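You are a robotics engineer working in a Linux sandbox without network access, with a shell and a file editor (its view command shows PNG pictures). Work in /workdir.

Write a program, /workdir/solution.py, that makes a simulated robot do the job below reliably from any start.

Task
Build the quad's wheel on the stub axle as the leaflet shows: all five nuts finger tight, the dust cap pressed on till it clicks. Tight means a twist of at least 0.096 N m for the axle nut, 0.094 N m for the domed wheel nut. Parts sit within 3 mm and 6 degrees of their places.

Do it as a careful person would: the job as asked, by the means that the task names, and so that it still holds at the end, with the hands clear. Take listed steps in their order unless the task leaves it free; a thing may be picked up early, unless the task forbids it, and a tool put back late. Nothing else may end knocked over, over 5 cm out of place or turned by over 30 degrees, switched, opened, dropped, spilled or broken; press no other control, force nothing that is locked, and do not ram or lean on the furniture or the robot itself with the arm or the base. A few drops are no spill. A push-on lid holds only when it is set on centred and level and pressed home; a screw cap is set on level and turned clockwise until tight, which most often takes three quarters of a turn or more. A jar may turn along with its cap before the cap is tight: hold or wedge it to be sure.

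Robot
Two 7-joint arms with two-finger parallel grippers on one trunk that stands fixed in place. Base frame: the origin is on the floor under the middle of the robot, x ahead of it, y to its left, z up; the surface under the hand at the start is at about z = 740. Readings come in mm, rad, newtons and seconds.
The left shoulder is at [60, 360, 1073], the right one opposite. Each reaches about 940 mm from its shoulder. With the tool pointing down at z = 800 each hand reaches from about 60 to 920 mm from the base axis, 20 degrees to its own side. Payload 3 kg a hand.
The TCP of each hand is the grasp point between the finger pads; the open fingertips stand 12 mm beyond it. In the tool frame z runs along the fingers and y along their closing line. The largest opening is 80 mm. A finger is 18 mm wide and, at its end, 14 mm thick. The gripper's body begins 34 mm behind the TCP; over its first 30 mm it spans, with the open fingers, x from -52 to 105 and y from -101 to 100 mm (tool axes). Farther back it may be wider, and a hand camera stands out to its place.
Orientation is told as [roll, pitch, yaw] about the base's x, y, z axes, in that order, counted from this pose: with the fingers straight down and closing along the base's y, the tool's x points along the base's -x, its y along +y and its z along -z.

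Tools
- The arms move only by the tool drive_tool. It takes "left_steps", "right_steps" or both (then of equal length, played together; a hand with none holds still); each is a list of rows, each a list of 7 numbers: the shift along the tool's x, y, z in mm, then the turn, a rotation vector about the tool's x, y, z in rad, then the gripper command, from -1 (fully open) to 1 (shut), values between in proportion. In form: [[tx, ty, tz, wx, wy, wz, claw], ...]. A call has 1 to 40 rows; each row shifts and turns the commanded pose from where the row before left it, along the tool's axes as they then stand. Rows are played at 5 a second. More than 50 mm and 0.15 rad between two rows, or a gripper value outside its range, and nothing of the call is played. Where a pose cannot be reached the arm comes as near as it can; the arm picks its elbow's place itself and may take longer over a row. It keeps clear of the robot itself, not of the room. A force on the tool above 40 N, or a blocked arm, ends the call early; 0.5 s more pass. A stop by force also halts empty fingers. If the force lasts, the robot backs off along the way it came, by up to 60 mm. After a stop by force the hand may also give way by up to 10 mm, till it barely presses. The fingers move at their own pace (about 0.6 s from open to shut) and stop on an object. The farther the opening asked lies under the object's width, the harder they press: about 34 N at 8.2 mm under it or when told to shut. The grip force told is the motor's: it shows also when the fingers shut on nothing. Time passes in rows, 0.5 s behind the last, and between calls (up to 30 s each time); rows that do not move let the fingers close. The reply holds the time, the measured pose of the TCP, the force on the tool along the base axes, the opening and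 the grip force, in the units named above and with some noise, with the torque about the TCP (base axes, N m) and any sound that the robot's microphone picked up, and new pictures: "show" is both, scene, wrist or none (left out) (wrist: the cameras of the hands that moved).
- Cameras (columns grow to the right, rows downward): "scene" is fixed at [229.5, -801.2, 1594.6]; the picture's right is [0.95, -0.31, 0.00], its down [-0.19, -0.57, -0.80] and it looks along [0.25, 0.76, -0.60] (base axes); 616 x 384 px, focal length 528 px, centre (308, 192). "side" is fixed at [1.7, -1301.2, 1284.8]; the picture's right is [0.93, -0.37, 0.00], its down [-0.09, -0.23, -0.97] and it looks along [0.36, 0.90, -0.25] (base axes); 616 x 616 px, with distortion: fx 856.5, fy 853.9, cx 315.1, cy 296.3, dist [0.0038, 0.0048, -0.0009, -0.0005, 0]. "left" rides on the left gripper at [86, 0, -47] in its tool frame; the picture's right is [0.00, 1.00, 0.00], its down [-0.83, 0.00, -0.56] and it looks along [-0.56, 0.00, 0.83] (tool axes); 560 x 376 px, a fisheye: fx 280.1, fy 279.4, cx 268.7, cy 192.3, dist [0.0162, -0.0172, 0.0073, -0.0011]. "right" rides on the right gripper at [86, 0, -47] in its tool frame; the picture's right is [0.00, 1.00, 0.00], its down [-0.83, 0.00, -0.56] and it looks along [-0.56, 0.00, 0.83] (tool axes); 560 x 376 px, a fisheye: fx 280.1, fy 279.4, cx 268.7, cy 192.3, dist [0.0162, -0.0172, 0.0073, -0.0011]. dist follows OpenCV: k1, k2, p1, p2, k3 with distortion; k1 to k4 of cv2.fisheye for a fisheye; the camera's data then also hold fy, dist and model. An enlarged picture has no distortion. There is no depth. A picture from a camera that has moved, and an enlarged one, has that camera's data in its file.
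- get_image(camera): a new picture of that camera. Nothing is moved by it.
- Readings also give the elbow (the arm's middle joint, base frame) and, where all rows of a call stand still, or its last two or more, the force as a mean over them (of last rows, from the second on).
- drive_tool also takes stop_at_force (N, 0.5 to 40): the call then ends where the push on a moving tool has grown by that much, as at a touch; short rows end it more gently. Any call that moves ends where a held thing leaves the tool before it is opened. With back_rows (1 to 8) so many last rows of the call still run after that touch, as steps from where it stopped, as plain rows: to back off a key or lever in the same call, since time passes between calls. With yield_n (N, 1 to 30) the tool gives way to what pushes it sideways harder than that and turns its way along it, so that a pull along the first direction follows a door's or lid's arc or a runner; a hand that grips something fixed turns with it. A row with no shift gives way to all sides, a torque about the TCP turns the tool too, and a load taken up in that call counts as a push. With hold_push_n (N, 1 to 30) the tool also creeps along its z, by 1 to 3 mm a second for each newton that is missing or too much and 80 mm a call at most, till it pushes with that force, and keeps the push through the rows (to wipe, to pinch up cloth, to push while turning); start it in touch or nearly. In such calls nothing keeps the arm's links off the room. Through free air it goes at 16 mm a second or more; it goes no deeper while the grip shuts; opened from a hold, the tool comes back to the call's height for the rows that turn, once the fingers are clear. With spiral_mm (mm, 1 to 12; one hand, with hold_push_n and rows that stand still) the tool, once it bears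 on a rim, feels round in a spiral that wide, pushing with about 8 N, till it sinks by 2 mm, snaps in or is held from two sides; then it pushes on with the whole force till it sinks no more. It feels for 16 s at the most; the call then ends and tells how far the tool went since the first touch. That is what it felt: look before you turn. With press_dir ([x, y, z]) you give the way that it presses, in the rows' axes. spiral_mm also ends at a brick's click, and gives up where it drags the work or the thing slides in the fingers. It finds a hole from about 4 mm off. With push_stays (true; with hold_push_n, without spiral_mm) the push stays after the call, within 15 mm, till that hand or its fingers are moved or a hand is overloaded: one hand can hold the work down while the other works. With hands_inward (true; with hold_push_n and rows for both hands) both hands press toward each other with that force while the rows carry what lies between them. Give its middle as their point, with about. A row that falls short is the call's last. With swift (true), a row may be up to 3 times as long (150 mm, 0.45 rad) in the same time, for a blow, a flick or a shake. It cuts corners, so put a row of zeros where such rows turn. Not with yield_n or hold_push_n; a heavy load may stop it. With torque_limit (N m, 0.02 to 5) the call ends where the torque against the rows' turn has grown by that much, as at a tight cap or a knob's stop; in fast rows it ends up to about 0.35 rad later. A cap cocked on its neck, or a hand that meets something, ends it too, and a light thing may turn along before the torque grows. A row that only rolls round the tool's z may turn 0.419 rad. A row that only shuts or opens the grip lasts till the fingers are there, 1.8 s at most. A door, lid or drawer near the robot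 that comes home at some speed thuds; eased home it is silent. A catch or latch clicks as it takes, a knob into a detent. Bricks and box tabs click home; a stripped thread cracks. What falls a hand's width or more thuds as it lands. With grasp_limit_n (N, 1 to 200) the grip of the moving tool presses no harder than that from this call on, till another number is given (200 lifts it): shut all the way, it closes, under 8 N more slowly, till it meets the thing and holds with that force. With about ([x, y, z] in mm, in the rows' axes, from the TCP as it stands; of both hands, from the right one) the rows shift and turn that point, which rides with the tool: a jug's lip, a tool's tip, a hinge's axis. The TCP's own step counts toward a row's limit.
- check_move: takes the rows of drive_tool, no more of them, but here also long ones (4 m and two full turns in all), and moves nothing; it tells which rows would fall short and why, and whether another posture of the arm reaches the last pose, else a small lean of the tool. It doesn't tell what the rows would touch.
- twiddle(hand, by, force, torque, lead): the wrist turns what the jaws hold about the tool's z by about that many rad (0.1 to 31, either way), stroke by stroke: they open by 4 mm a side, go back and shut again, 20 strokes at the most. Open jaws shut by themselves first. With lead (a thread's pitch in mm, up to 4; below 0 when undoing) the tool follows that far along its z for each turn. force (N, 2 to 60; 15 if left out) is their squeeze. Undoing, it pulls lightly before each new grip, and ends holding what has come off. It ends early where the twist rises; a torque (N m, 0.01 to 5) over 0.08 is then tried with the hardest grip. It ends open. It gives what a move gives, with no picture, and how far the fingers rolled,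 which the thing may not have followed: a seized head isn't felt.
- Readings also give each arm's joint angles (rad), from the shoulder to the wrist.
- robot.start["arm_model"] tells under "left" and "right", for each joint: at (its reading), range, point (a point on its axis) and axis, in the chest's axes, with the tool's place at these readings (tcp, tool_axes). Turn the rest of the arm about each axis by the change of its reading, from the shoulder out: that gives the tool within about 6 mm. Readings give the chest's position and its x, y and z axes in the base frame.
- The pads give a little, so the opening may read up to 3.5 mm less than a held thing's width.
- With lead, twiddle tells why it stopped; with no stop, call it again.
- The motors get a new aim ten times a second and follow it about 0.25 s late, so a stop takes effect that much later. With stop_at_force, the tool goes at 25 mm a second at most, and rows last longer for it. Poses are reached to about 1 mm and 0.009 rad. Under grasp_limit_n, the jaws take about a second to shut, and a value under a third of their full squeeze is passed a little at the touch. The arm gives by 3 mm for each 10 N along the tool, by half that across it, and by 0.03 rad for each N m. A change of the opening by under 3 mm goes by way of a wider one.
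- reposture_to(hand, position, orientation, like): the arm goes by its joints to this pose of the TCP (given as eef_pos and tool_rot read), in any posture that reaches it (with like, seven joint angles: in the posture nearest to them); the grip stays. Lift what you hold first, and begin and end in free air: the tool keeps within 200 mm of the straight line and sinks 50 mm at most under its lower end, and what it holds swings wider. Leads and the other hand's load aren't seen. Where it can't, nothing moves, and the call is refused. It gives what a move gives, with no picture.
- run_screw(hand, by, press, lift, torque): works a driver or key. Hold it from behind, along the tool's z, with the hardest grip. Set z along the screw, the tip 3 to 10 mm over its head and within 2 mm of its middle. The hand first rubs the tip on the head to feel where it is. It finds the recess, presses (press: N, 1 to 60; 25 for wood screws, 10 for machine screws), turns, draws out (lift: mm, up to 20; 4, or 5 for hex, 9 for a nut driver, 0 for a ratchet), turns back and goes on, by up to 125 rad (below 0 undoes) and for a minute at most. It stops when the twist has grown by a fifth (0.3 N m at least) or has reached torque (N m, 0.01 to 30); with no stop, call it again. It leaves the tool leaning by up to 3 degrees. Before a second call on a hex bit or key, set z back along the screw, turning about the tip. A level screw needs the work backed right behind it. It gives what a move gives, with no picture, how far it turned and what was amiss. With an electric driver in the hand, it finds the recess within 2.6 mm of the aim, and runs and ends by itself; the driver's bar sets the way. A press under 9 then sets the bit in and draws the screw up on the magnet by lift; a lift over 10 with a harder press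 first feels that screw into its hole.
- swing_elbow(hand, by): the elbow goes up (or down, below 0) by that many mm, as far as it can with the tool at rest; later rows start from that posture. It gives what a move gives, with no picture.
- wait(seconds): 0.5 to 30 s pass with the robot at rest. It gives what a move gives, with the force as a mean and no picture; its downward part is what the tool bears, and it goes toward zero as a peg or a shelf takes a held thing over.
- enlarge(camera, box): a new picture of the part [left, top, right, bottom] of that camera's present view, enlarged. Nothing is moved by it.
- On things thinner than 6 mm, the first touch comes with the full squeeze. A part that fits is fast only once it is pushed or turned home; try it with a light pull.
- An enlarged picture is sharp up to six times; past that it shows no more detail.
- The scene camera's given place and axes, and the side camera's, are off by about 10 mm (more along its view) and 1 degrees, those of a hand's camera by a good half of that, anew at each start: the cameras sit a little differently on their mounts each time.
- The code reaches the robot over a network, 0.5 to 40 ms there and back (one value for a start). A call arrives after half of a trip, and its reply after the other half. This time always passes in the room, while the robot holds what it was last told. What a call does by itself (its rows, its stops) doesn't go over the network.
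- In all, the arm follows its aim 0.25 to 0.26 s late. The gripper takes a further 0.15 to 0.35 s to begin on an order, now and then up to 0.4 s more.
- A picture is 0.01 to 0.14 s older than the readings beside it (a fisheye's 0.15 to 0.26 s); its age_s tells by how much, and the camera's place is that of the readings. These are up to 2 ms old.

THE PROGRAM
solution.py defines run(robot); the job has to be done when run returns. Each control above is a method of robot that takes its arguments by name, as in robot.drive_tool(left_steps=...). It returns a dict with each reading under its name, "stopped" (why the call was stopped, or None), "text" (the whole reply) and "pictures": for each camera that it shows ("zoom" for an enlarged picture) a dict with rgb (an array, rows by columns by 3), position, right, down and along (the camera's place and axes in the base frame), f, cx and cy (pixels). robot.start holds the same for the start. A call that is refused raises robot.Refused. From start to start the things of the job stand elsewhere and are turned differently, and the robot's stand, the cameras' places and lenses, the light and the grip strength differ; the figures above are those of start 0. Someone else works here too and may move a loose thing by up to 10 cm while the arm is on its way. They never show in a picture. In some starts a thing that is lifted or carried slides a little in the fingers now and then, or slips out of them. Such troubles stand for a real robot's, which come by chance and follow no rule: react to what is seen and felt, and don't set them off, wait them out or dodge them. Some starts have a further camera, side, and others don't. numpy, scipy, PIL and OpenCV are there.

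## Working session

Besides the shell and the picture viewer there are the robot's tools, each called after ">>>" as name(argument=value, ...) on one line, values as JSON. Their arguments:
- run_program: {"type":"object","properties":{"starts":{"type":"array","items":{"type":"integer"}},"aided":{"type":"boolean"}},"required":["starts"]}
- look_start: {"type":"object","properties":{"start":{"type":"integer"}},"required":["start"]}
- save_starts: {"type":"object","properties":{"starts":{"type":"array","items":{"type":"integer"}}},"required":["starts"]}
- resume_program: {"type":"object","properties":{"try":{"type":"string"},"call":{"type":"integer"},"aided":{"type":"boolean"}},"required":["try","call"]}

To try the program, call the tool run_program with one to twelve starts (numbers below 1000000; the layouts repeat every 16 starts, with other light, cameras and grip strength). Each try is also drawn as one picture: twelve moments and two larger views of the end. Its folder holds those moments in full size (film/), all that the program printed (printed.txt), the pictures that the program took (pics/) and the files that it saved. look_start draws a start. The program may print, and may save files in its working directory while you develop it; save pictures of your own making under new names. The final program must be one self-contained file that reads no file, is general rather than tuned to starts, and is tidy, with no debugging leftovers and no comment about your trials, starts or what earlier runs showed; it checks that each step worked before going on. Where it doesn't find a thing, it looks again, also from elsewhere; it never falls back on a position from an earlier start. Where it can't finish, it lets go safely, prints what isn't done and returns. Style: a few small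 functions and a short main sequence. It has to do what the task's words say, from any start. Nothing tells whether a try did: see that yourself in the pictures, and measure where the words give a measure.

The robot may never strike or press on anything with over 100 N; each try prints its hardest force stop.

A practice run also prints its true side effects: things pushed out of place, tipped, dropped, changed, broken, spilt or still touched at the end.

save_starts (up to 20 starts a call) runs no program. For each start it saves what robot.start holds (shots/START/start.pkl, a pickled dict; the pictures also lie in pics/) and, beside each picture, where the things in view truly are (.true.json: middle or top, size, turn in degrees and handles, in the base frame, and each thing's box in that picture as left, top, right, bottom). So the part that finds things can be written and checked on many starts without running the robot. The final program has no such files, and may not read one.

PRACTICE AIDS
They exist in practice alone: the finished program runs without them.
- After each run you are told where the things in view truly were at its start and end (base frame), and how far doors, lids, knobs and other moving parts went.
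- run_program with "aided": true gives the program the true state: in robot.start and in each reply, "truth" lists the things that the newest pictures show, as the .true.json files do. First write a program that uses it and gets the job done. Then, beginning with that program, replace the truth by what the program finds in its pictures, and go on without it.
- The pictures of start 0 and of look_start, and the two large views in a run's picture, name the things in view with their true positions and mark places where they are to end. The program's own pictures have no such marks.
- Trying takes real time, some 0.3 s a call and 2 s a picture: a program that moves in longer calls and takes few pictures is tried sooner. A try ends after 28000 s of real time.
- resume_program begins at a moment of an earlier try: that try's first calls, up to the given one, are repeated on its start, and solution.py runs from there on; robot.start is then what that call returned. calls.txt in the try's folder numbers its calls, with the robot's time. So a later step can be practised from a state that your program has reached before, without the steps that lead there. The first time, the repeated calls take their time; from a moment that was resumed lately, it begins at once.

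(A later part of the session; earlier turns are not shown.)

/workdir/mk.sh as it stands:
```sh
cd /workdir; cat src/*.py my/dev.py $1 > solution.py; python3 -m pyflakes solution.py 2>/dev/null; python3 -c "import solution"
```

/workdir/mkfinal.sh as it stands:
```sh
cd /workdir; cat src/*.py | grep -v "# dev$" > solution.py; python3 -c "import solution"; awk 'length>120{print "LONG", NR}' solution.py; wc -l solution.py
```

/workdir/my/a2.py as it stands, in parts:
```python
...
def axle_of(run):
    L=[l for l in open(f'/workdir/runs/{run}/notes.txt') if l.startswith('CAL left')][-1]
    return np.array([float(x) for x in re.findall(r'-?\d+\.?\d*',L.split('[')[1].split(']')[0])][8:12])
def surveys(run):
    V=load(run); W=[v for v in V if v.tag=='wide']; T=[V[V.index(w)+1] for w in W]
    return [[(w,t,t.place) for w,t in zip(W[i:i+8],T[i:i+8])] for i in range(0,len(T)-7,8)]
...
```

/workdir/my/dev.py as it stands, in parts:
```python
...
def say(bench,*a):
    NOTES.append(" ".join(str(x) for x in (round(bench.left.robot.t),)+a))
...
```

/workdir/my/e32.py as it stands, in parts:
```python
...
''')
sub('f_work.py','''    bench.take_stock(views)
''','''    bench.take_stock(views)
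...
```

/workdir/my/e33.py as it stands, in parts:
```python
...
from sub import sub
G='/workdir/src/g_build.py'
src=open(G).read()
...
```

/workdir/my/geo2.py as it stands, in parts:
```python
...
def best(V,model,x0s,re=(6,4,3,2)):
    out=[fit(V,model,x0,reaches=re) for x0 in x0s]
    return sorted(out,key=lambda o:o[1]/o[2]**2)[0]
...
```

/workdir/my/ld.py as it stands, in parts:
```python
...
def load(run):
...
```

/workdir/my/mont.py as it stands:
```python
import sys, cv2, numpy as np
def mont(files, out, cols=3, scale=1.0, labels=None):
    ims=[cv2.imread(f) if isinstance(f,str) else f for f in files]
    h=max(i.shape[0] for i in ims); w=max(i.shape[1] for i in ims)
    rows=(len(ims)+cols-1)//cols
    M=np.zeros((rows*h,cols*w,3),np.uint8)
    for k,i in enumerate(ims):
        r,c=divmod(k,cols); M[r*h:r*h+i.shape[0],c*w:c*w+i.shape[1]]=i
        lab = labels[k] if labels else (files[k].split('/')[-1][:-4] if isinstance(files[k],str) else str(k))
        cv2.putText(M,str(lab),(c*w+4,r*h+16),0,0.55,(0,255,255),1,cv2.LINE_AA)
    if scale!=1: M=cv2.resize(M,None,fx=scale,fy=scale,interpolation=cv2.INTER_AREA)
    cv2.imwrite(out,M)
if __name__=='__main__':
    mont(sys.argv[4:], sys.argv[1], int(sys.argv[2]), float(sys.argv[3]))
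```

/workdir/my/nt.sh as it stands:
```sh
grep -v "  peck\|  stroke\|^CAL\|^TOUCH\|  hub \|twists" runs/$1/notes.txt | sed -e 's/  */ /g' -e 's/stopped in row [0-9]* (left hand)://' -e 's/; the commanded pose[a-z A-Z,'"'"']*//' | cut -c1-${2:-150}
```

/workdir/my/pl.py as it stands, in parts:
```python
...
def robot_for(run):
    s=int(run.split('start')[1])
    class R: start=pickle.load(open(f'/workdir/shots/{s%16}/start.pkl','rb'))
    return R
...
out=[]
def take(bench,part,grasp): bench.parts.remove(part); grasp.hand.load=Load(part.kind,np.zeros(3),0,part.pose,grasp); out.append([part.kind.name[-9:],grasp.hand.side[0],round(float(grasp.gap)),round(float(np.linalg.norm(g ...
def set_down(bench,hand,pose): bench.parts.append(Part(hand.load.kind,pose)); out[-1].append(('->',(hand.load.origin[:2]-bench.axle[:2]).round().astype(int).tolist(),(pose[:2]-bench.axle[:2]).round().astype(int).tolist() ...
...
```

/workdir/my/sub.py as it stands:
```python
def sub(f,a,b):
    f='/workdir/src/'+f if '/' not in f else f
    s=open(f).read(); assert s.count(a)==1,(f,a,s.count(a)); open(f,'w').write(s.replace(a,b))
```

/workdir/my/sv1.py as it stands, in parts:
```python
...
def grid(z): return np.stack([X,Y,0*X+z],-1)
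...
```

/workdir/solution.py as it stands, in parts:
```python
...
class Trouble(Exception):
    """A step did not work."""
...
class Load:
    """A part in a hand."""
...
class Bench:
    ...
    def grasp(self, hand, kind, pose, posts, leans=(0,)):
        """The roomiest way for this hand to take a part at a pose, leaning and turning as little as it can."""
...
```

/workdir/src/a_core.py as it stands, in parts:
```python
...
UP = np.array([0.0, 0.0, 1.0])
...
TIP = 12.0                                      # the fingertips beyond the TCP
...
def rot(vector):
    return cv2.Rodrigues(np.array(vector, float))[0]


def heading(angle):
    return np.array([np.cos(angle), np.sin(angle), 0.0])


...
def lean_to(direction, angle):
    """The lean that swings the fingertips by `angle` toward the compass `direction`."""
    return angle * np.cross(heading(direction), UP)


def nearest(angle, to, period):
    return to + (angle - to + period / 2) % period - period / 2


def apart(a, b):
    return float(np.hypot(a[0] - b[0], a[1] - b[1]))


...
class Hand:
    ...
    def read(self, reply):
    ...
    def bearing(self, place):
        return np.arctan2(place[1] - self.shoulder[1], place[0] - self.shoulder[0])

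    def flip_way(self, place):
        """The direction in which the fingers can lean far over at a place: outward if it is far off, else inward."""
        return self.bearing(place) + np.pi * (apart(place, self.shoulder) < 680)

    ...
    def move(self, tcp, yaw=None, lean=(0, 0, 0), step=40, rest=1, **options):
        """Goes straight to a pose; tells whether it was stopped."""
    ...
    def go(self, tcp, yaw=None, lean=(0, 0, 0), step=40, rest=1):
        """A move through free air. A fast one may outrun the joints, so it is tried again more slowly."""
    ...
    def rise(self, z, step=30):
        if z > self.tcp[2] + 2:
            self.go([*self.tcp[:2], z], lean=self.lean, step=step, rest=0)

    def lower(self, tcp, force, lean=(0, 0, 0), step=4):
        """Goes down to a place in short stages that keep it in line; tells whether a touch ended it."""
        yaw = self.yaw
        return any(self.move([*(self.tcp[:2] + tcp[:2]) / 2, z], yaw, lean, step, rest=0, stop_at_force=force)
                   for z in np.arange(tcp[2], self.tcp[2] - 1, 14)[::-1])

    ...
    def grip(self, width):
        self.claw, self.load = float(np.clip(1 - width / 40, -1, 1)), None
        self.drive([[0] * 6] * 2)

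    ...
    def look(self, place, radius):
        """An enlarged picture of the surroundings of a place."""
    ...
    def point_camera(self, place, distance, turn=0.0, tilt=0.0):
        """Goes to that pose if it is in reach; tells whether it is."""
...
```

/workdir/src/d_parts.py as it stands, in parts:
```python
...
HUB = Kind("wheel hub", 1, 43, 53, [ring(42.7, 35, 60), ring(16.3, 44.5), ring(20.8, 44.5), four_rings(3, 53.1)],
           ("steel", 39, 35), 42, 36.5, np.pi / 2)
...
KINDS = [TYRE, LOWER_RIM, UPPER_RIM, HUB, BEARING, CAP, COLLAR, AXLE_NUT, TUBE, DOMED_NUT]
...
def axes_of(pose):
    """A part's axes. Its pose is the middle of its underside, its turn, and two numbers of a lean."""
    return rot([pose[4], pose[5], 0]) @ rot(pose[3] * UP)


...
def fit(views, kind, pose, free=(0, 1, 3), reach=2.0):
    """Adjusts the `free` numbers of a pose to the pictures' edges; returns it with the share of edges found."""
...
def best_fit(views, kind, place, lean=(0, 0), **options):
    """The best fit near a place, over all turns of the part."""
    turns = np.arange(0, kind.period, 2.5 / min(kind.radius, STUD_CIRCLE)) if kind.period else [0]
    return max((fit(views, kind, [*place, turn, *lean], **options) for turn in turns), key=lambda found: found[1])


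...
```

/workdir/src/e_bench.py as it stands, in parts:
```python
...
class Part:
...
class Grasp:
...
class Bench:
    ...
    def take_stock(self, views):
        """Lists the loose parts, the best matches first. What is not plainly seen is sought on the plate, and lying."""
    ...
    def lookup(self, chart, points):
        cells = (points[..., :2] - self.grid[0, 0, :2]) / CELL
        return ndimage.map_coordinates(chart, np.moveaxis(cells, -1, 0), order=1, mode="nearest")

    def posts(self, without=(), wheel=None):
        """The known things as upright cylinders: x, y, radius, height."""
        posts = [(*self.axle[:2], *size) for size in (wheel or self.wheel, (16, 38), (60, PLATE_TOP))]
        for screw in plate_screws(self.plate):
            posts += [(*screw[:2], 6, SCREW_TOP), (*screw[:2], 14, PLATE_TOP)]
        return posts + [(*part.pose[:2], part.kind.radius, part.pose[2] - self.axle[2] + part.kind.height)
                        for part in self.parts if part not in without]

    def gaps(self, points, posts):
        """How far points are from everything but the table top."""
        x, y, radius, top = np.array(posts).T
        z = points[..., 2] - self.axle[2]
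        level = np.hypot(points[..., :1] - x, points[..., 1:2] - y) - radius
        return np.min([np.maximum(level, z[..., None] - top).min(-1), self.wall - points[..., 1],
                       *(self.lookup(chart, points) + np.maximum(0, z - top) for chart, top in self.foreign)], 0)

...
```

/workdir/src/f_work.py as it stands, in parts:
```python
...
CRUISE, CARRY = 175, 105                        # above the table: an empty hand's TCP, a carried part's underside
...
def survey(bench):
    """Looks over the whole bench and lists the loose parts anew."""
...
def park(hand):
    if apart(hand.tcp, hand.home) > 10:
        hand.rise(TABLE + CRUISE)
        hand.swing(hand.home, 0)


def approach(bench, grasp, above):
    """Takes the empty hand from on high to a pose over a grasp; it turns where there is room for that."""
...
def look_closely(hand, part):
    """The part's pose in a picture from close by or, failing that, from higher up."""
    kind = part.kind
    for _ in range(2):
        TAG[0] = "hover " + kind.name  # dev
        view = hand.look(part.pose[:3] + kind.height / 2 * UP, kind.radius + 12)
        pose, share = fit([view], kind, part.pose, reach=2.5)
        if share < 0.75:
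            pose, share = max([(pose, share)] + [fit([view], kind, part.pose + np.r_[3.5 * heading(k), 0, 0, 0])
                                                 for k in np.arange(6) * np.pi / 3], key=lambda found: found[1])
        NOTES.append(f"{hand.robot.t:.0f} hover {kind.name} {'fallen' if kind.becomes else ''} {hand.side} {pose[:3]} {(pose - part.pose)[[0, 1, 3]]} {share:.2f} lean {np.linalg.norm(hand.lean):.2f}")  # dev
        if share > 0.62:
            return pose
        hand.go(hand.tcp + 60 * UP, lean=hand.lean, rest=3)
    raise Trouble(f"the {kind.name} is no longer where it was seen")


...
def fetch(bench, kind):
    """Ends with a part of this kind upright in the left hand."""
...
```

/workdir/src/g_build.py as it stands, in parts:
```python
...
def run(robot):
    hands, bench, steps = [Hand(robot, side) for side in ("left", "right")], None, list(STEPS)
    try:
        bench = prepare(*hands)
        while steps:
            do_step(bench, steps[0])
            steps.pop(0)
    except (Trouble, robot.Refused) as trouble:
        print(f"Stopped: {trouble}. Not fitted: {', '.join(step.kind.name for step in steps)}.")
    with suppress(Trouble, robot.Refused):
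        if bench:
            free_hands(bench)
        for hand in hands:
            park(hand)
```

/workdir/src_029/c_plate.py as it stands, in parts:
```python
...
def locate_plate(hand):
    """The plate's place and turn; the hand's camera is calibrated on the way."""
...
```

View /workdir/my/o.png

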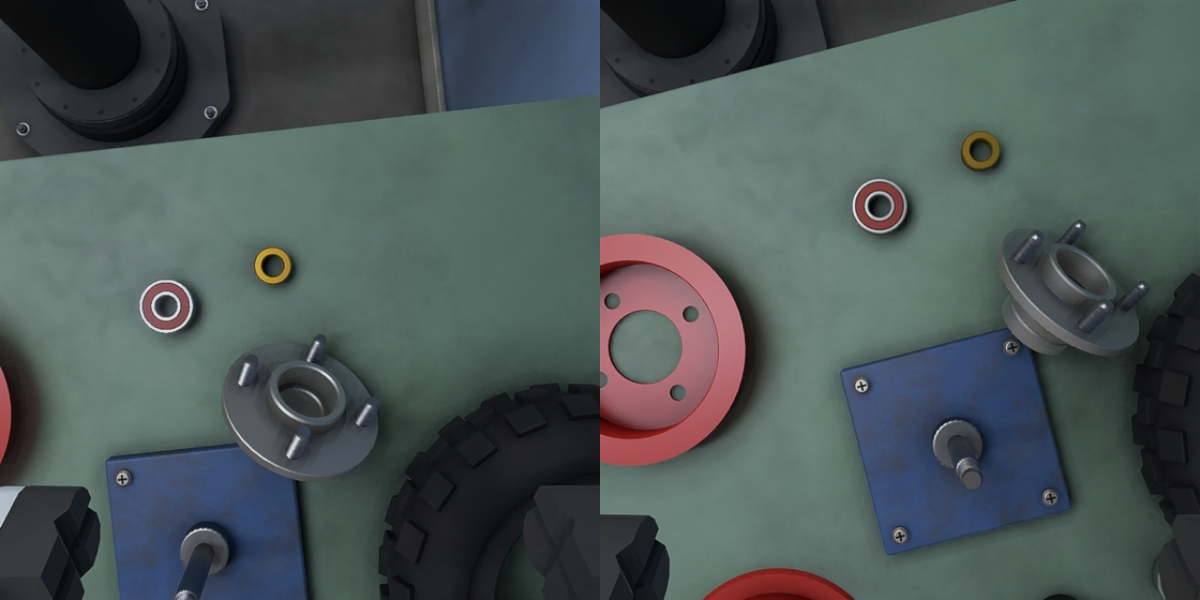

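```bash
cd /workdir; cat > my/t17.py <<'EOF'

def _hub(bench,at):
    hand,views=bench.left,[]
    hand.rise(bench.axle[2]+CRUISE); hand.grip(80)
    for turn,tilt in ((0,-0.6),(0.6,0.0)):
        hand.point_camera(at,300,turn,tilt); views.append(hand.look(at,130))
    T=[t for t in hand.robot.truth if "hub" in t["name"]][0]; c=np.array(T["centre"]); tilt=np.radians(T["tilt"])
    rings=replace(HUB,edges=HUB.rings(),period=0); best=[]
    for a in np.arange(24)*np.pi/12 if tilt>0.1 else [0]:
        lean=tilt*heading(a); best.append(fit(views,rings,np.r_[c-rot(lean)[:,2]*26.5,0,lean[:2]],range(6),4))
    pose=max(best,key=lambda f:f[1])[0]; pose,share=best_fit(views,HUB,pose[:3],pose[4:],free=range(6))
    if tilt<0.05: pose[2]=bench.axle[2]; pose[4:]=0
    bench.parts=[p for p in bench.parts if p.kind is not HUB]+[Part(HUB,pose)]
    ax=axes_of(pose)[:,2]; way=np.arctan2(ax[1],ax[0])
    say(bench,"HUB",T["centre"],T["tilt"],pose,round(share,2),"way",round(way,2),"roll",round(np.degrees(nearest(pose[3]-way,0,np.pi/2))))
    return bench.parts[-1],T["tilt"]
def _push(bench,part,variant):
    axis=axes_of(part.pose)[:,2]; way=np.arctan2(axis[1],axis[0]); over=part.pose[:3]+35*axis+TIP*UP; hand=bench.left
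    yaw=nearest(way,hand.bearing(over),np.pi); hand.grip(0); H=heading(way)
    if variant=="arc":
        approach(bench,Grasp(hand,over-30*H+42*UP,yaw,np.zeros(3),0),20)
        hand.lower(over-30*H+34*UP,4)
        for x,z in ((-38,31),(-48,26),(-58,19)):
            if hand.move(over+x*H+z*UP,step=3,rest=0,stop_at_force=15): break
    else:
        approach(bench,Grasp(hand,over+25*H+24*UP,yaw,np.zeros(3),0),40)
        hand.lower(over+25*H+24*UP,6)
        hand.move(over-50*H+24*UP,step=3,stop_at_force=12) if variant=="slow" else hand.move(over-50*H+24*UP,step=25)
    say(bench,"pushed",variant,CALLS[-1][-1][:80])
def _run(robot):
    hand=Hand(robot,"left"); right=Hand(robot,"right"); park(right); bench=Bench(hand,right,locate_plate(hand)); right.error=hand.error*0; survey(bench)
    rng=np.random.default_rng(int(bench.axle[0]*100)); variants=["slow","fast","arc"]*9; variants=variants[int(rng.integers(3)):]
    spot=None
    try:
      for rep in range(6):
        fetch(bench,HUB)
        if spot is None:
            spots=bench.grid[::3,::3].reshape(-1,3); clear=np.minimum(bench.gaps(spots,bench.posts()),bench.lookup(bench.from_edge,spots)-15)
            clear-=0.5*np.maximum(0,abs(np.linalg.norm(spots[:,:2]-hand.shoulder[:2],axis=1)-560)-90); spot=spots[clear.argmax()]; say(bench,"spot",spot,clear.max())
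        b=hand.bearing(spot); lean=lean_to(hand.flip_way(spot),0.75); yaw=b+rng.uniform(-0.8,0.8)-np.pi*0
        hand.go([*spot[:2],bench.axle[2]+CRUISE],b,rest=0); hand.go(hand.tcp,yaw,lean); hand.go(spot+70*UP,lean=lean,step=20); hand.lower(spot+20*UP,5,lean,step=2)
        hand.grip(60); hand.go(hand.tcp-40*hand.R[:,2],lean=lean,step=15); hand.rise(bench.axle[2]+CRUISE); hand.go(hand.tcp,b)
        part,tilt=_hub(bench,spot+25*UP)
        for k in range(3):
            if not 40<tilt<65: break
            _push(bench,part,variants.pop(0)); part,tilt=_hub(bench,part.pose[:3]+10*UP)
        if tilt>5: break
    except Trouble as e: say(bench,"TROUBLE",e,CALLS[-1][-1][:150])
    park(hand)
EOF
sh mk.sh my/t17.py
```

```text
(no output)
```

>>> run_program(starts=[5,2,10,7], aided=true)

```text
start 5: the program ran to its end; ended at 141 s after 94 calls; force stops 2, the hardest at 40 N; side effects: whl hub is still touched; picture: runs/036_start5/film.png
truly, at the start (base frame, mm): brass collar middle [521.0, 23.0, 744.0], turned -127.0 degrees; distance tube middle [526.0, 242.0, 750.0], turned 5.0 degrees; wheel bearing middle [515.0, 439.0, 745.0], turned -103.0 degrees; wheel bearing middle [607.0, -12.0, 745.0], turned -89.0 degrees; wheel hub middle [696.0, -90.0, 766.0], turned -85.0 degrees; red rim half middle [793.0, 65.0, 751.0], turned -90.0 degrees; red rim half middle [627.0, 97.0, 751.0], turned 167.0 degrees; knobbly tyre middle [725.0, 507.0, 769.0], turned 56.0 degrees; axle nut middle [589.0, 208.0, 745.0], turned -46.0 degrees; domed wheel nut middle [785.0, 157.0, 754.0], turned 81.0 degrees; domed wheel nut middle [842.0, -46.0, 754.0], turned -7.0 degrees; domed wheel nut middle [552.0, -94.0, 754.0], turned 44.0 degrees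; domed wheel nut middle [657.0, -164.0, 754.0], turned 47.0 degrees; black dust cap middle [549.0, 318.0, 753.0], turned -60.0 degrees; copper-wound armature middle [748.0, -187.0, 809.0], turned -90.0 degrees; brass brush holder middle [571.0, -216.0, 747.0], turned -20.0 degrees
truly, at the end (base frame, mm): brass collar middle [521.0, 23.0, 744.0], turned -127.0 degrees; distance tube middle [526.0, 242.0, 750.0], turned 5.0 degrees; wheel bearing middle [515.0, 439.0, 745.0], turned -103.0 degrees; wheel bearing middle [607.0, -12.0, 745.0], turned -89.0 degrees; wheel hub middle [360.0, 421.0, 1068.0], turned 0.0 degrees; red rim half middle [793.0, 65.0, 751.0], turned -90.0 degrees; red rim half middle [627.0, 97.0, 751.0], turned 167.0 degrees; knobbly tyre middle [725.0, 507.0, 769.0], turned 56.0 degrees; axle nut middle [589.0, 208.0, 745.0], turned -46.0 degrees; domed wheel nut middle [785.0, 157.0, 754.0], turned 81.0 degrees; domed wheel nut middle [842.0, -46.0, 754.0], turned -7.0 degrees; domed wheel nut middle [552.0, -94.0, 754.0], turned 44.0 degrees; domed wheel nut middle [657.0, -164.0, 754.0], turned 47.0 degrees; black dust cap middle [549.0, 318.0, 753.0], turned -60.0 degrees; motor bearing middle [508.0, -397.0, 745.0], turned -90.0 degrees; motor bearing middle [508.0, -332.0, 745.0], turned -90.0 degrees
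t 141.3

start 2: the program ran to its end; ended at 638 s after 578 calls; force stops 0; side effects: whl hub on the floor; picture: runs/036_start2/film.png
truly, at the start (base frame, mm): brass collar middle [766.0, 240.0, 744.0], turned -161.0 degrees; distance tube middle [461.0, 354.0, 750.0], turned 11.0 degrees; wheel bearing middle [508.0, 245.0, 745.0], turned 177.0 degrees; wheel bearing middle [472.0, 191.0, 745.0], turned 24.0 degrees; wheel hub middle [517.0, -77.0, 766.0], turned -96.0 degrees; red rim half middle [732.0, 60.0, 751.0], turned -86.0 degrees; red rim half middle [573.0, 62.0, 751.0], turned -87.0 degrees; knobbly tyre middle [671.0, 468.0, 769.0], turned 97.0 degrees; axle nut middle [543.0, 176.0, 745.0], turned -15.0 degrees; domed wheel nut middle [553.0, 214.0, 754.0], turned 86.0 degrees; domed wheel nut middle [442.0, 104.0, 754.0], turned -175.0 degrees; domed wheel nut middle [751.0, 177.0, 754.0], turned 9.0 degrees; domed wheel nut middle [660.0, -61.0, 754.0], turned 43.0 degrees; black dust cap middle [760.0, -98.0, 753.0], turned 128.0 degrees; brass brush holder middle [461.0, -162.0, 747.0], turned -10.0 degrees; brass brush holder middle [521.0, -162.0, 747.0], turned 5.0 degrees
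truly, at the end (base frame, mm): brass collar middle [766.0, 240.0, 744.0], turned -161.0 degrees; distance tube middle [461.0, 354.0, 750.0], turned 11.0 degrees; wheel bearing middle [508.0, 245.0, 745.0], turned 177.0 degrees; wheel bearing middle [472.0, 191.0, 745.0], turned 24.0 degrees; wheel hub middle [-176.0, 219.0, 32.0], turned -60.0 degrees; red rim half middle [732.0, 60.0, 751.0], turned -86.0 degrees; red rim half middle [573.0, 62.0, 751.0], turned -87.0 degrees; knobbly tyre middle [671.0, 468.0, 769.0], turned 97.0 degrees; axle nut middle [543.0, 176.0, 745.0], turned -15.0 degrees; domed wheel nut middle [553.0, 214.0, 754.0], turned 86.0 degrees; domed wheel nut middle [442.0, 104.0, 754.0], turned -175.0 degrees; domed wheel nut middle [751.0, 177.0, 754.0], turned 9.0 degrees; domed wheel nut middle [660.0, -61.0, 754.0], turned 43.0 degrees; black dust cap middle [760.0, -98.0, 753.0], turned 128.0 degrees; motor bearing middle [458.0, -397.0, 745.0], turned -90.0 degrees; motor bearing middle [458.0, -332.0, 745.0], turned -90.0 degrees
t 638.1

start 10: the program ran to its end; ended at 512 s after 357 calls; force stops 0; side effects: none; picture: runs/036_start10/film.png
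truly, at the start (base frame, mm): brass collar middle [531.0, 285.0, 744.0], turned -31.0 degrees; distance tube middle [586.0, -50.0, 750.0], turned -177.0 degrees; wheel bearing middle [685.0, 378.0, 745.0], turned 13.0 degrees; wheel bearing middle [496.0, -34.0, 745.0], turned 1.0 degrees; wheel hub middle [673.0, -10.0, 766.0], turned -92.0 degrees; red rim half middle [743.0, 115.0, 751.0], turned -90.0 degrees; red rim half middle [546.0, 191.0, 751.0], turned 89.0 degrees; knobbly tyre middle [554.0, 573.0, 769.0], turned 22.0 degrees; axle nut middle [745.0, 302.0, 745.0], turned -100.0 degrees; domed wheel nut middle [652.0, 104.0, 754.0], turned 139.0 degrees; domed wheel nut middle [564.0, 40.0, 754.0], turned 101.0 degrees; domed wheel nut middle [455.0, 122.0, 754.0], turned 76.0 degrees; domed wheel nut middle [614.0, 95.0, 754.0], turned 132.0 degrees; black dust cap middle [491.0, 380.0, 753.0], turned 112.0 degrees; copper-wound armature middle [698.0, -137.0, 809.0], turned -90.0 degrees; brass brush holder middle [521.0, -112.0, 747.0], turned 5.0 degrees
truly, at the end (base frame, mm): brass collar middle [531.0, 285.0, 744.0], turned -31.0 degrees; distance tube middle [586.0, -50.0, 750.0], turned -177.0 degrees; wheel bearing middle [685.0, 378.0, 745.0], turned 13.0 degrees; wheel bearing middle [496.0, -34.0, 745.0], turned 1.0 degrees; wheel hub middle [797.0, 519.0, 766.0], turned 5.0 degrees; red rim half middle [743.0, 115.0, 751.0], turned -90.0 degrees; red rim half middle [546.0, 191.0, 751.0], turned 89.0 degrees; knobbly tyre middle [546.0, 575.0, 769.0], turned 20.0 degrees; axle nut middle [745.0, 302.0, 745.0], turned -100.0 degrees; domed wheel nut middle [652.0, 104.0, 754.0], turned 139.0 degrees; domed wheel nut middle [564.0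, 40.0, 754.0], turned 101.0 degrees; domed wheel nut middle [455.0, 122.0, 754.0], turned 76.0 degrees; domed wheel nut middle [614.0, 95.0, 754.0], turned 132.0 degrees; black dust cap middle [491.0, 380.0, 753.0], turned 112.0 degrees; motor bearing middle [458.0, -347.0, 745.0], turned -90.0 degrees; black spacer middle [458.0, -472.0, 744.0], turned -90.0 degrees
t 512.3

start 7: the program ran to its end; ended at 571 s after 383 calls; force stops 0; side effects: none; picture: runs/036_start7/film.png
truly, at the start (base frame, mm): brass collar middle [498.0, 347.0, 744.0], turned 54.0 degrees; distance tube middle [557.0, 470.0, 750.0], turned -35.0 degrees; wheel bearing middle [569.0, 323.0, 745.0], turned 112.0 degrees; wheel bearing middle [500.0, 164.0, 745.0], turned -173.0 degrees; wheel hub middle [688.0, -77.0, 766.0], turned -91.0 degrees; red rim half middle [786.0, 77.0, 751.0], turned -93.0 degrees; red rim half middle [618.0, 90.0, 751.0], turned -101.0 degrees; knobbly tyre middle [727.0, 445.0, 769.0], turned 89.0 degrees; axle nut middle [782.0, 173.0, 745.0], turned -2.0 degrees; domed wheel nut middle [600.0, -99.0, 754.0], turned -138.0 degrees; domed wheel nut middle [519.0, 66.0, 754.0], turned -176.0 degrees; domed wheel nut middle [790.0, 217.0, 754.0], turned -29.0 degrees; domed wheel nut middle [845.0, -123.0, 754.0], turned -115.0 degrees; black dust cap middle [595.0, -47.0, 753.0], turned 112.0 degrees; copper-wound armature middle [748.0, -187.0, 809.0], turned -90.0 degrees; brass brush holder middle [571.0, -162.0, 747.0], turned 5.0 degrees
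truly, at the end (base frame, mm): brass collar middle [498.0, 347.0, 744.0], turned 54.0 degrees; distance tube middle [557.0, 470.0, 750.0], turned -35.0 degrees; wheel bearing middle [569.0, 323.0, 745.0], turned 112.0 degrees; wheel bearing middle [499.0, 162.0, 745.0], turned -174.0 degrees; wheel hub middle [519.0, 245.0, 766.0], turned -162.0 degrees; red rim half middle [786.0, 77.0, 751.0], turned -93.0 degrees; red rim half middle [618.0, 90.0, 751.0], turned -101.0 degrees; knobbly tyre middle [727.0, 445.0, 769.0], turned 89.0 degrees; axle nut middle [782.0, 173.0, 745.0], turned -2.0 degrees; domed wheel nut middle [600.0, -99.0, 754.0], turned -138.0 degrees; domed wheel nut middle [519.0, 66.0, 754.0], turned -176.0 degrees; domed wheel nut middle [790.0, 217.0, 754.0], turned -29.0 degrees; domed wheel nut middle [845.0, -123.0, 754.0], turned -115.0 degrees; black dust cap middle [595.0, -47.0, 753.0], turned 112.0 degrees; motor bearing middle [508.0, -397.0, 745.0], turned -90.0 degrees; motor bearing middle [508.0, -332.0, 745.0], turned -90.0 degrees
t 570.8
```

```bash
cd /workdir; for s in 5 2 10 7; do echo "## $s"; sh my/nt.sh 036_start$s 215 | grep -v "hover\|missing \[\] \[\]"; done
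```

```text
## 5
133 spot [537.94 532.99 740.1 ] 75.0
139 TROUBLE the left arm was stopped on its way stops so far: 2, the hardest at 40 N |  the force on the tool passed its limit at 40 N (the readings are from after the s
## 2
122 spot [497.04 -60.97 739.9 ] 81.0186066872372
143 HUB [479.0, -65.0, 772.0] 52 [468.4 -46.46 756.1 0.15 0.79 0.48] 0.8 way -1.03 roll -23
165 pushed slow 
175 HUB [465.0, -43.0, 766.0] 0 [465.59 -43. 739.9 0.21 0. 0. ] 0.9 way 0.0 roll 12
215 HUB [489.0, -60.0, 771.0] 53 [474.48 -44.54 755.45 0.49 0.68 0.64] 0.8 way -0.82 roll -15
232 pushed fast 
242 HUB [471.0, -40.0, 766.0] 0 [470.81 -40.1 739.9 0.49 0. 0. ] 0.84 way 0.0 roll 28
281 HUB [430.0, -57.0, 772.0] 52 [445.8 -42.31 756.1 1.4 0.62 -0.67] 0.86 way -2.39 roll 38
302 pushed arc 
312 HUB [-176.0, 219.0, 32.0] 52 [-176. 239.88 15.68 0. 0.91 0. ] 0.0 way -1.57 roll 0
471 pushed slow left hand out of reach, approached as far as the arm can: row 1 (row 1: the arm 
473 HUB [-176.0, 219.0, 32.0] 52 [-176. 239.88 15.68 0. 0.91 0. ] 0.0 way -1.57 roll 0
628 pushed fast left hand out of reach, approached as far as the arm can: row 1 (row 1: the arm 
631 HUB [-176.0, 219.0, 32.0] 52 [-176. 239.88 15.68 0. 0.91 0. ] 0.0 way -1.57 roll 0
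## 10
123 spot [749.28 484.06 740. ] 78.6424337363864
143 HUB [788.0, 447.0, 772.0] 52 [793.19 467.24 755.83 0.9 0.88 -0.22] 0.87 way -1.81 roll -24
160 pushed arc 
165 HUB [783.0, 447.0, 771.0] 53 [790.31 467.29 755.68 0.98 0.87 -0.3 ] 0.89 way -1.9 roll -15
184 pushed slow 
190 HUB [794.0, 478.0, 766.0] 0 [793.73 477.23 740. 0.97 0. 0. ] 0.9 way 0.0 roll -34
230 HUB [757.0, 489.0, 771.0] 53 [778.41 492. 755.26 0.93 0.13 -0.92] 0.91 way -3.0 roll -45
247 pushed fast 
252 HUB [785.0, 493.0, 766.0] 0 [785.09 493.16 740. 0.93 0. 0. ] 0.9 way 0.0 roll -37
293 HUB [759.0, 482.0, 771.0] 53 [780.29 486.46 755.09 1. 0.2 -0.91] 0.89 way -2.92 roll 45
312 pushed arc 
317 HUB [775.0, 486.0, 766.0] 0 [775.19 485.82 740. 0.99 0. 0. ] 0.88 way 0.0 roll -33
354 HUB [774.0, 460.0, 772.0] 52 [784.3 479.12 756.41 0.65 0.8 -0.43] 0.88 way -2.06 roll -25
374 pushed slow 
380 HUB [787.0, 486.0, 766.0] 0 [786.74 486. 740. 0.69 0. 0. ] 0.9 way 0.0 roll 40
420 HUB [757.0, 492.0, 771.0] 53 [778.97 494.9 754.8 0.93 0.14 -0.92] 0.91 way -2.99 roll 45
436 pushed fast 
442 HUB [789.0, 496.0, 766.0] 0 [789.17 496.14 740. 0.92 0. 0. ] 0.92 way 0.0 roll -37
486 HUB [793.0, 535.0, 772.0] 52 [797.1 515. 754.76 0.79 -0.9 -0.15] 0.87 way 1.73 roll 36
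503 pushed arc 
508 HUB [797.0, 519.0, 766.0] 0 [797.3 518.9 740. 0.87 0. 0. ] 0.92 way 0.0 roll -40
## 7
129 spot [555.96 235.96 740.1 ] 72.1864672602888
154 HUB [542.0, 243.0, 771.0] 53 [520.77 245.88 755.13 1.18 0.11 0.93] 0.88 way -0.12 roll -15
169 pushed fast 
178 HUB [514.0, 247.0, 766.0] 0 [513.62 246.78 740.1 1.2 0. 0. ] 0.89 way 0.0 roll -21
221 HUB [546.0, 234.0, 771.0] 53 [525.42 241.21 755.78 -0.06 0.29 0.89] 0.88 way -0.31 roll 15
239 pushed arc 
249 HUB [532.0, 240.0, 766.0] 0 [531.99 240.75 740.1 -0.02 0. 0. ] 0.88 way 0.0 roll -1
292 HUB [548.0, 243.0, 771.0] 53 [526.14 245.03 756.04 1.23 0.07 0.93] 0.79 way -0.08 roll -15
313 pushed slow 
322 HUB [520.0, 245.0, 766.0] 0 [520.42 245.87 740.1 1.25 0. 0. ] 0.9 way 0.0 roll -18
369 HUB [526.0, 211.0, 771.0] 53 [516.18 229.74 754.99 0.76 0.81 0.44] 0.88 way -1.08 roll 15
386 pushed fast 
394 HUB [511.0, 239.0, 766.0] 0 [511.67 239.16 740.1 0.78 0. 0. ] 0.88 way 0.0 roll 45
442 HUB [527.0, 211.0, 771.0] 53 [515.49 229.23 755.37 0.82 0.78 0.48] 0.88 way -1.02 roll 15
460 pushed arc 
470 HUB [527.0, 211.0, 771.0] 53 [515.33 229.52 755.76 0.81 0.79 0.48] 0.85 way -1.02 roll 15
491 pushed slow 
500 HUB [510.0, 239.0, 766.0] 0 [509.99 238.97 740.1 0.84 0. 0. ] 0.89 way 0.0 roll -42
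543 HUB [548.0, 238.0, 771.0] 53 [526.78 242.96 756.02 1.1 0.19 0.91] 0.87 way -0.21 roll -15
559 pushed fast 
568 HUB [519.0, 245.0, 766.0] 0 [518.95 244.82 740.1 1.11 0. 0. ] 0.9 way 0.0 roll -26
```

```bash
cd /workdir/my; cat a2.py ld.py | head -70; cat > b4.py <<'EOF'
from pl import *
for run,ks in (('035_start10',(0,1,2)),('035_start2',(0,1,2)),('035_start5',(0,7))):
    S=surveys(run)
    for k in ks:
        R=robot_for(run); b=Bench(Hand(R,'left'),Hand(R,'right'),axle_of(run))
        for kind in KINDS:
            if kind.radius<40: b.due[kind]=0
        b.take_stock(S[k]); print(run,k,[(p.kind.name,p.pose[:2].round().tolist(),round(p.score,2)) for p in b.parts],'| rejected',[(p.kind.name,p.pose[:3].round().tolist(),round(p.score,2)) for p in b.found if p not in b.parts and all(apart(p.pose,q.pose)>5 for q in b.parts)][:3])
EOF
python3 b4.py
```

```text
from ld import *
import re
def axle_of(run):
    L=[l for l in open(f'/workdir/runs/{run}/notes.txt') if l.startswith('CAL left')][-1]
    return np.array([float(x) for x in re.findall(r'-?\d+\.?\d*',L.split('[')[1].split(']')[0])][8:12])
def surveys(run):
    V=load(run); W=[v for v in V if v.tag=='wide']; T=[V[V.index(w)+1] for w in W]
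    return [[(w,t,t.place) for w,t in zip(W[i:i+8],T[i:i+8])] for i in range(0,len(T)-7,8)]
def truths(views):
    out=[]
    for w,t,_ in views:
        for x in (w.truth or [])+(t.truth or []):
            if not any(x['name']==y['name'] and np.linalg.norm(np.subtract(x['centre'],y['centre']))<2.5 for y in out): out.append(x)
    return out
if __name__=='__main__':
  for run in sys.argv[1:]:
    A=axle_of(run); prev=None
    for i,views in enumerate(surveys(run)):
        T=truths(views)
        if prev: print(run,i,[(x['name'].split()[-1] if 'nut' not in x['name'] else x['name'][:5],(np.array(x['centre'])-A[:3]).round().astype(int).tolist(),x['tilt']) for x in T if not any(x['name']==y['name'] and np.linalg.norm(np.subtract(x['centre'],y['centre']))<1.5 for y in prev) and 'leaf' not in x['name']])
        prev=T
import sys,pickle,cv2,numpy as np,importlib.util,glob
sys.path.insert(0,'/workdir/my')
from mont import mont
np.set_printoptions(precision=2,suppress=True,linewidth=170)
class S: pass
ns={'__name__':'ld'}
for f in sorted(glob.glob('/workdir/src/*.py')): exec(compile(open(f).read(),f,'exec'),ns)
globals().update({k:v for k,v in ns.items() if not k.startswith('__')})
def load(run):
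    out=[]
    for e in pickle.load(open(glob.glob(f'/workdir/runs/{run}/log.pkl')[0],'rb')):
        h=S(); h.tcp=e['tcp']; h.width=e['width']; h.error=e['error']; h.table_shade=None; p=dict(e['pic']); p['rgb']=cv2.imdecode(p['jpg'],1)
        v=View(p,h); v.tag=e['tag']; v.place=e['place']; v.truth=e['truth']; v.t=e['t']; v.side=e['side']; out.append(v)
    for side,tag in (('left','cal'),('right','calR')):
        c=[v for v in out if v.side==side][1 if side=='left' else 0:][:6]
        if c:
            sh=table_shade(c)
            for v in out:
                if v.side==side: v.table_shade=sh
    return out
def bgr(im,g=1.3): return np.clip(im[...,::-1]*g,0,255).astype(np.uint8)
035_start10 0 [('upper rim half', [546.0, 191.0], np.float64(1.09)), ('lower rim half', [743.0, 115.0], np.float64(1.07)), ('tyre', [554.0, 573.0], np.float64(0.99)), ('wheel hub', [674.0, -10.0], np.float64(0.93))] | rejected [('lower rim half', [545.0, 199.0, 740.0], np.float64(0.81))]
035_start10 1 [('upper rim half', [546.0, 191.0], np.float64(1.09)), ('lower rim half', [743.0, 115.0], np.float64(1.04)), ('tyre', [554.0, 573.0], np.float64(1.04)), ('wheel hub', [667.0, 84.0], np.float64(0.86))] | rejected []
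035_start10 2 [('upper rim half', [546.0, 192.0], np.float64(1.08)), ('lower rim half', [744.0, 115.0], np.float64(1.04)), ('tyre', [554.0, 573.0], np.float64(0.92)), ('wheel hub', [667.0, 84.0], np.float64(0.88))] | rejected [('lower rim half', [545.0, 186.0, 740.0], np.float64(0.77))]
035_start2 0 [('upper rim half', [572.0, 62.0], np.float64(1.08)), ('lower rim half', [732.0, 60.0], np.float64(1.06)), ('wheel hub', [517.0, -77.0], np.float64(0.91)), ('tyre', [671.0, 468.0], np.float64(0.9))] | rejected []
035_start2 1 [('lower rim half', [732.0, 60.0], np.float64(1.06)), ('tyre', [671.0, 467.0], np.float64(0.92)), ('upper rim half', [572.0, 62.0], np.float64(0.76))] | rejected []
035_start2 2 [('lower rim half', [732.0, 60.0], np.float64(1.06)), ('tyre', [671.0, 467.0], np.float64(1.01)), ('upper rim half', [573.0, 62.0], np.float64(0.82))] | rejected []
035_start5 0 [('upper rim half', [627.0, 97.0], np.float64(1.08)), ('lower rim half', [793.0, 65.0], np.float64(1.0)), ('tyre', [725.0, 507.0], np.float64(0.9)), ('wheel hub', [697.0, -91.0], np.float64(0.89))] | rejected []
035_start5 7 [('upper rim half', [610.0, 73.0], np.float64(1.08)), ('lower rim half', [764.0, 46.0], np.float64(1.07)), ('wheel hub', [709.0, -61.0], np.float64(0.9)), ('tyre', [713.0, 414.0], np.float64(0.88))] | rejected []
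```

```bash
cd /workdir/my; cat > b5.py <<'EOF'
from pl import *
K={k.name:k for k in KINDS}
import glob
for f in sorted(glob.glob('/workdir/runs/0[23]*/notes.txt')):
    run=f.split('/')[-2]; txt=open(f).read()
    if run<'028' or 'no longer' not in txt: continue
    V=[v for v in load(run) if v.tag.startswith('hover')]
    for l in txt.split('\n'):
        if 'no longer' in l and 'TROUBLE' in l:
            t=float(l.split()[0]); vs=[v for v in V if t-6<v.t<t+.6][-2:]; kind=K[vs[0].tag[6:]]; p=vs[0].place-kind.height/2*UP
            flat,s0=best_fit(vs,kind,p,reach=2.5)
            pose,share=fit(vs,kind,flat,range(6),4); p2,s2=best_fit(vs,kind,p,free=range(6),reach=4)
            print(run,t,kind.name,round(s0,2),pose,round(share,2),p2,round(s2,2),[(x['centre'],x['tilt']) for x in (vs[1].truth or []) if apart(x['centre'],p)<20])
EOF
python3 b5.py
```

```text
Traceback (most recent call last):
  File "/workdir/my/b5.py", line 13, in <module>
    print(run,t,kind.name,round(s0,2),pose,round(share,2),p2,round(s2,2),[(x['centre'],x['tilt']) for x in (vs[1].truth or []) if apart(x['centre'],p)<20])
                                                                                                            ~~^^^
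IndexError: list index out of range
```

```bash
cd /workdir/my; sed -i 's/vs=\[v for v in V if t-6<v.t<t+.6\]\[-2:\]; kind/vs=[v for v in V if t-6<v.t<t+.6][-2:]\n            if len(vs)<2: continue\n            kind/' b5.py; python3 b5.py
```

```text
030_start36 146.0 brass collar 0.0 [570.93 337.02 740.     0.     0.     0.  ] 0.0 [570.93 337.02 740.     0.     0.     0.  ] 0.0 []
030_start55 229.0 distance tube 0.0 [557.11 470.35 740.     0.     0.     0.  ] 0.0 [557.11 470.35 740.     0.     0.     0.  ] 0.0 []
035_start10 238.0 wheel hub 0.45 [669.11  85.07 741.98   0.47   0.04  -0.07] 0.92 [669.11  85.05 741.98   0.47   0.04  -0.07] 0.93 [([668.0, 84.0, 768.0], 5)]
035_start10 308.0 wheel hub 0.45 [669.19  85.27 741.89   0.47   0.04  -0.07] 0.92 [669.19  85.27 741.89   0.47   0.04  -0.07] 0.92 [([668.0, 84.0, 768.0], 5)]
035_start10 401.0 axle nut 0.4 [740.71 291.39 743.49  -0.37   0.02  -0.01] 0.46 [745.43 297.44 734.95   0.79   0.55  -0.33] 0.38 [([739.0, 290.0, 749.0], 98)]
035_start2 230.0 wheel hub 0.44 [576.44  89.25 742.54   0.75  -0.01  -0.  ] 0.84 [576.44  89.25 742.53   0.75  -0.01  -0.  ] 0.85 [([577.0, 89.0, 769.0], 0)]
```

```bash
cd /workdir; cat > my/e34.py <<'EOF'
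import sys; sys.path.insert(0,'/workdir/my')
from sub import sub
sub('f_work.py','''    """The part's pose in a picture from close by or, failing that, from higher up."""
    kind = part.kind
''','''    """The part's pose in a picture from close by, else from higher up, else in both: it may be propped up a little."""
    kind, views = part.kind, []
''')
sub('f_work.py','''        view = hand.look(part.pose[:3] + kind.height / 2 * UP, kind.radius + 12)
        pose, share = fit([view], kind, part.pose, reach=2.5)
        if share < 0.75:
            pose, share = max([(pose, share)] + [fit([view], kind, part.pose + np.r_[3.5 * heading(k), 0, 0, 0])
''','''        views.append(hand.look(part.pose[:3] + kind.height / 2 * UP, kind.radius + 12))
        pose, share = fit(views[-1:], kind, part.pose, reach=2.5)
        if share < 0.75:
            pose, share = max([(pose, share)] + [fit(views[-1:], kind, part.pose + np.r_[3.5 * heading(k), 0, 0, 0])
''')
sub('f_work.py','''    raise Trouble(f"the {kind.name} is no longer where it was seen")
''','''    pose, share = fit(views, kind, pose, range(6), 4)
    if share < 0.75 or kind.becomes or pose[2] < part.pose[2] - 3:
        raise Trouble(f"the {kind.name} is no longer where it was seen")
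    return pose
''')
sub('g_build.py','''    except (Trouble, robot.Refused) as trouble:
''','''    except Exception as trouble:                # whatever it was, the hands still have to let go
        import traceback; traceback.print_exc()  # dev
''')
sub('/workdir/my/pl.py','Load(part.kind,np.zeros(3),0,part.pose,grasp)','Load(part.kind,np.zeros(3),0,part.pose,grasp,grasp.tcp)')
EOF
python3 my/e34.py; sh mkfinal.sh; python3 -m pyflakes solution.py; ls my/cache | tr '\n' ' '; cd my; (time python3 pl.py $(ls cache | sed 's/_0.pkl//' | grep -v pkl | head -9) > pl_a.txt &  python3 pl.py $(ls cache | sed 's/_0.pkl//' | grep -v pkl| tail -n +10 | head -9) > pl_b.txt; wait) 2>&1 | tail -3; grep -c "missing" pl_a.txt pl_b.txt; grep "FAIL\|missing \['" pl_a.txt pl_b.txt
```

```text
1429 solution.py
025_start12_0.pkl 025_start1_0.pkl 025_start3_0.pkl 025_start8_0.pkl 026_start0_0.pkl 026_start0_1.pkl 026_start0_2.pkl 026_start0_3.pkl 026_start14_0.pkl 026_start14_2.pkl 026_start6_0.pkl 026_start6_1.pkl 026_start6_2.pkl 026_start6_3.pkl 026_start9_0.pkl 026_start9_1.pkl 026_start9_2.pkl 027_start10_0.pkl 027_start4_0.pkl 027_start4_1.pkl 027_start4_2.pkl 027_start4_3.pkl 027_start5_0.pkl 027_start5_1.pkl 027_start5_3.pkl 027_start7_0.pkl 028_start18_0.pkl 028_start23_0.pkl 028_start27_0.pkl 028_start29_0.pkl 029_start15_0.pkl 029_start43_0.pkl real	2m38.682s
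user	2m20.218s
sys	0m9.239s
pl_a.txt:9
pl_b.txt:9
pl_b.txt:   FAIL no hand can get at the domed nut
python3.13: No module named pyflakes
```

```bash
cd /workdir/my; cut -c1-200 pl_b.txt | grep -B2 -A12 FAIL; grep -A1 missing pl_a.txt pl_b.txt | grep -v "^--" | cut -c1-150
```

```text
       ['domed nut', 'r', 12, 0.5, ('->', [154, -291], [57, -243])]
027_start7 missing [] []
   FAIL no hand can get at the domed nut
    6.4 s; direct gaps [28, 42, 11, 29, 16, 14, 36, 33, 24, 37, 36, 22]
       ['domed nut', 'l', 15, 0.0, ('->', [102, -28], [12, -252])]
       [' rim half', 'r', 24, 0.0, ('->', [-69, -155], [-69, -198])]
028_start18 missing [] []
    9.5 s; direct gaps [14, 14, 50, 54, 23, 18, 36, 55, 6, 44, 34, 10, 10, 30]
       ['domed nut', 'l', 12, 0.2, ('->', [-84, -31], [-159, -63])]
       ['domed nut', 'l', 12, 0.0, ('->', [113, -69], [120, -126])]
       ['dust cap', 'r', 15, 0.0, ('->', [122, -343], [75, -288])]
028_start23 missing [] []
    6.6 s; direct gaps [28, 42, 11, 29, 16, 14, 36, 33, 24, 40, 36, 24, 42, 56]
       ['domed nut', 'l', 11, 0.0, ('->', [102, -29], [12, -252])]
       [' rim half', 'r', 24, 0.0, ('->', [-69, -155], [-69, -198])]
pl_a.txt:025_start12 missing [] []
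pl_a.txt-    10.1 s; direct gaps [28, 18, 15, 30, 17, 50, 17, 17, 13, 34, 21, 10, 17, 10]
pl_a.txt:025_start1 missing [] []
pl_a.txt-    9.2 s; direct gaps [28, 32, 13, 15, 20, 14, 22, 17, 12, 34, 60, 10, 12, 14]
pl_a.txt:025_start3 missing [] []
pl_a.txt-    14.8 s; direct gaps [20, 32, 37, 24, 21, 8, 34, 22, 15, 26, 25, 15, 47, 10]
pl_a.txt:025_start8 missing [] []
pl_a.txt-    17.2 s; direct gaps [12, 17, 15, 42, 15, 8, 36, 50, 8, 60, 34, 25, 16, 9]
pl_a.txt:026_start0 missing [] []
pl_a.txt-    9.9 s; direct gaps [46, 28, 4, 46, 23, 12, 49, 13, 12, 34, 25, 23, 60, 14]
pl_a.txt:026_start14 missing [] []
pl_a.txt-    13.3 s; direct gaps [18, 28, 14, 15, 19, 15, 34, 14, 29, 32, 21, 18, 10, 11]
pl_a.txt:026_start6 missing [] []
pl_a.txt-    12.1 s; direct gaps [16, 23, 13, 48, 8, 8, 31, 20, 22, 34, 24, 13, 9, 42]
pl_a.txt:026_start9 missing [] []
pl_a.txt-    18.7 s; direct gaps [12, 12, 11, 24, 15, 24, 35, 15, 24, 53, 21, 15, 11, 29]
pl_a.txt:027_start10 missing [] []
pl_a.txt-    4.2 s; direct gaps [12, 23, 12, 42, 6, 11, 15, 12, 24, 41, 27, 16, 13, 9]
pl_b.txt:027_start4 missing [] []
pl_b.txt-    8.7 s; direct gaps [13, 14, 26, 44, 8, 20, 27, 44, 11, 25, 33, 60, 10, 11]
pl_b.txt:027_start5 missing [] []
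pl_b.txt-    12.2 s; direct gaps [22, 25, 20, 13, 14, 14, 35, 14, 27, 40, 9, 21, 60, 29]
pl_b.txt:027_start7 missing [] []
pl_b.txt-   FAIL no hand can get at the domed nut
pl_b.txt:028_start18 missing [] []
pl_b.txt-    9.5 s; direct gaps [14, 14, 50, 54, 23, 18, 36, 55, 6, 44, 34, 10, 10, 30]
pl_b.txt:028_start23 missing [] []
pl_b.txt-    6.6 s; direct gaps [28, 42, 11, 29, 16, 14, 36, 33, 24, 40, 36, 24, 42, 56]
pl_b.txt:028_start27 missing [] []
pl_b.txt-    17.7 s; direct gaps [12, 29, 23, 54, 25, 50, 53, 15, 12, 23, 22, 16, 60, 26]
pl_b.txt:028_start29 missing [] []
pl_b.txt-    19.5 s; direct gaps [4, 31, 12, 42, 13, 8, 35, 13, 19, 12, 11, 9, 40, 20]
pl_b.txt:029_start15 missing [] []
pl_b.txt-    10.0 s; direct gaps [29, 17, 9, 33, 13, 14, 35, 26, 19, 36, 32, 29, 27, 55]
pl_b.txt:029_start43 missing [] []
pl_b.txt-    18.7 s; direct gaps [13, 29, 13, 54, 25, 50, 53, 14, 12, 45, 23, 16, 60, 27]
```

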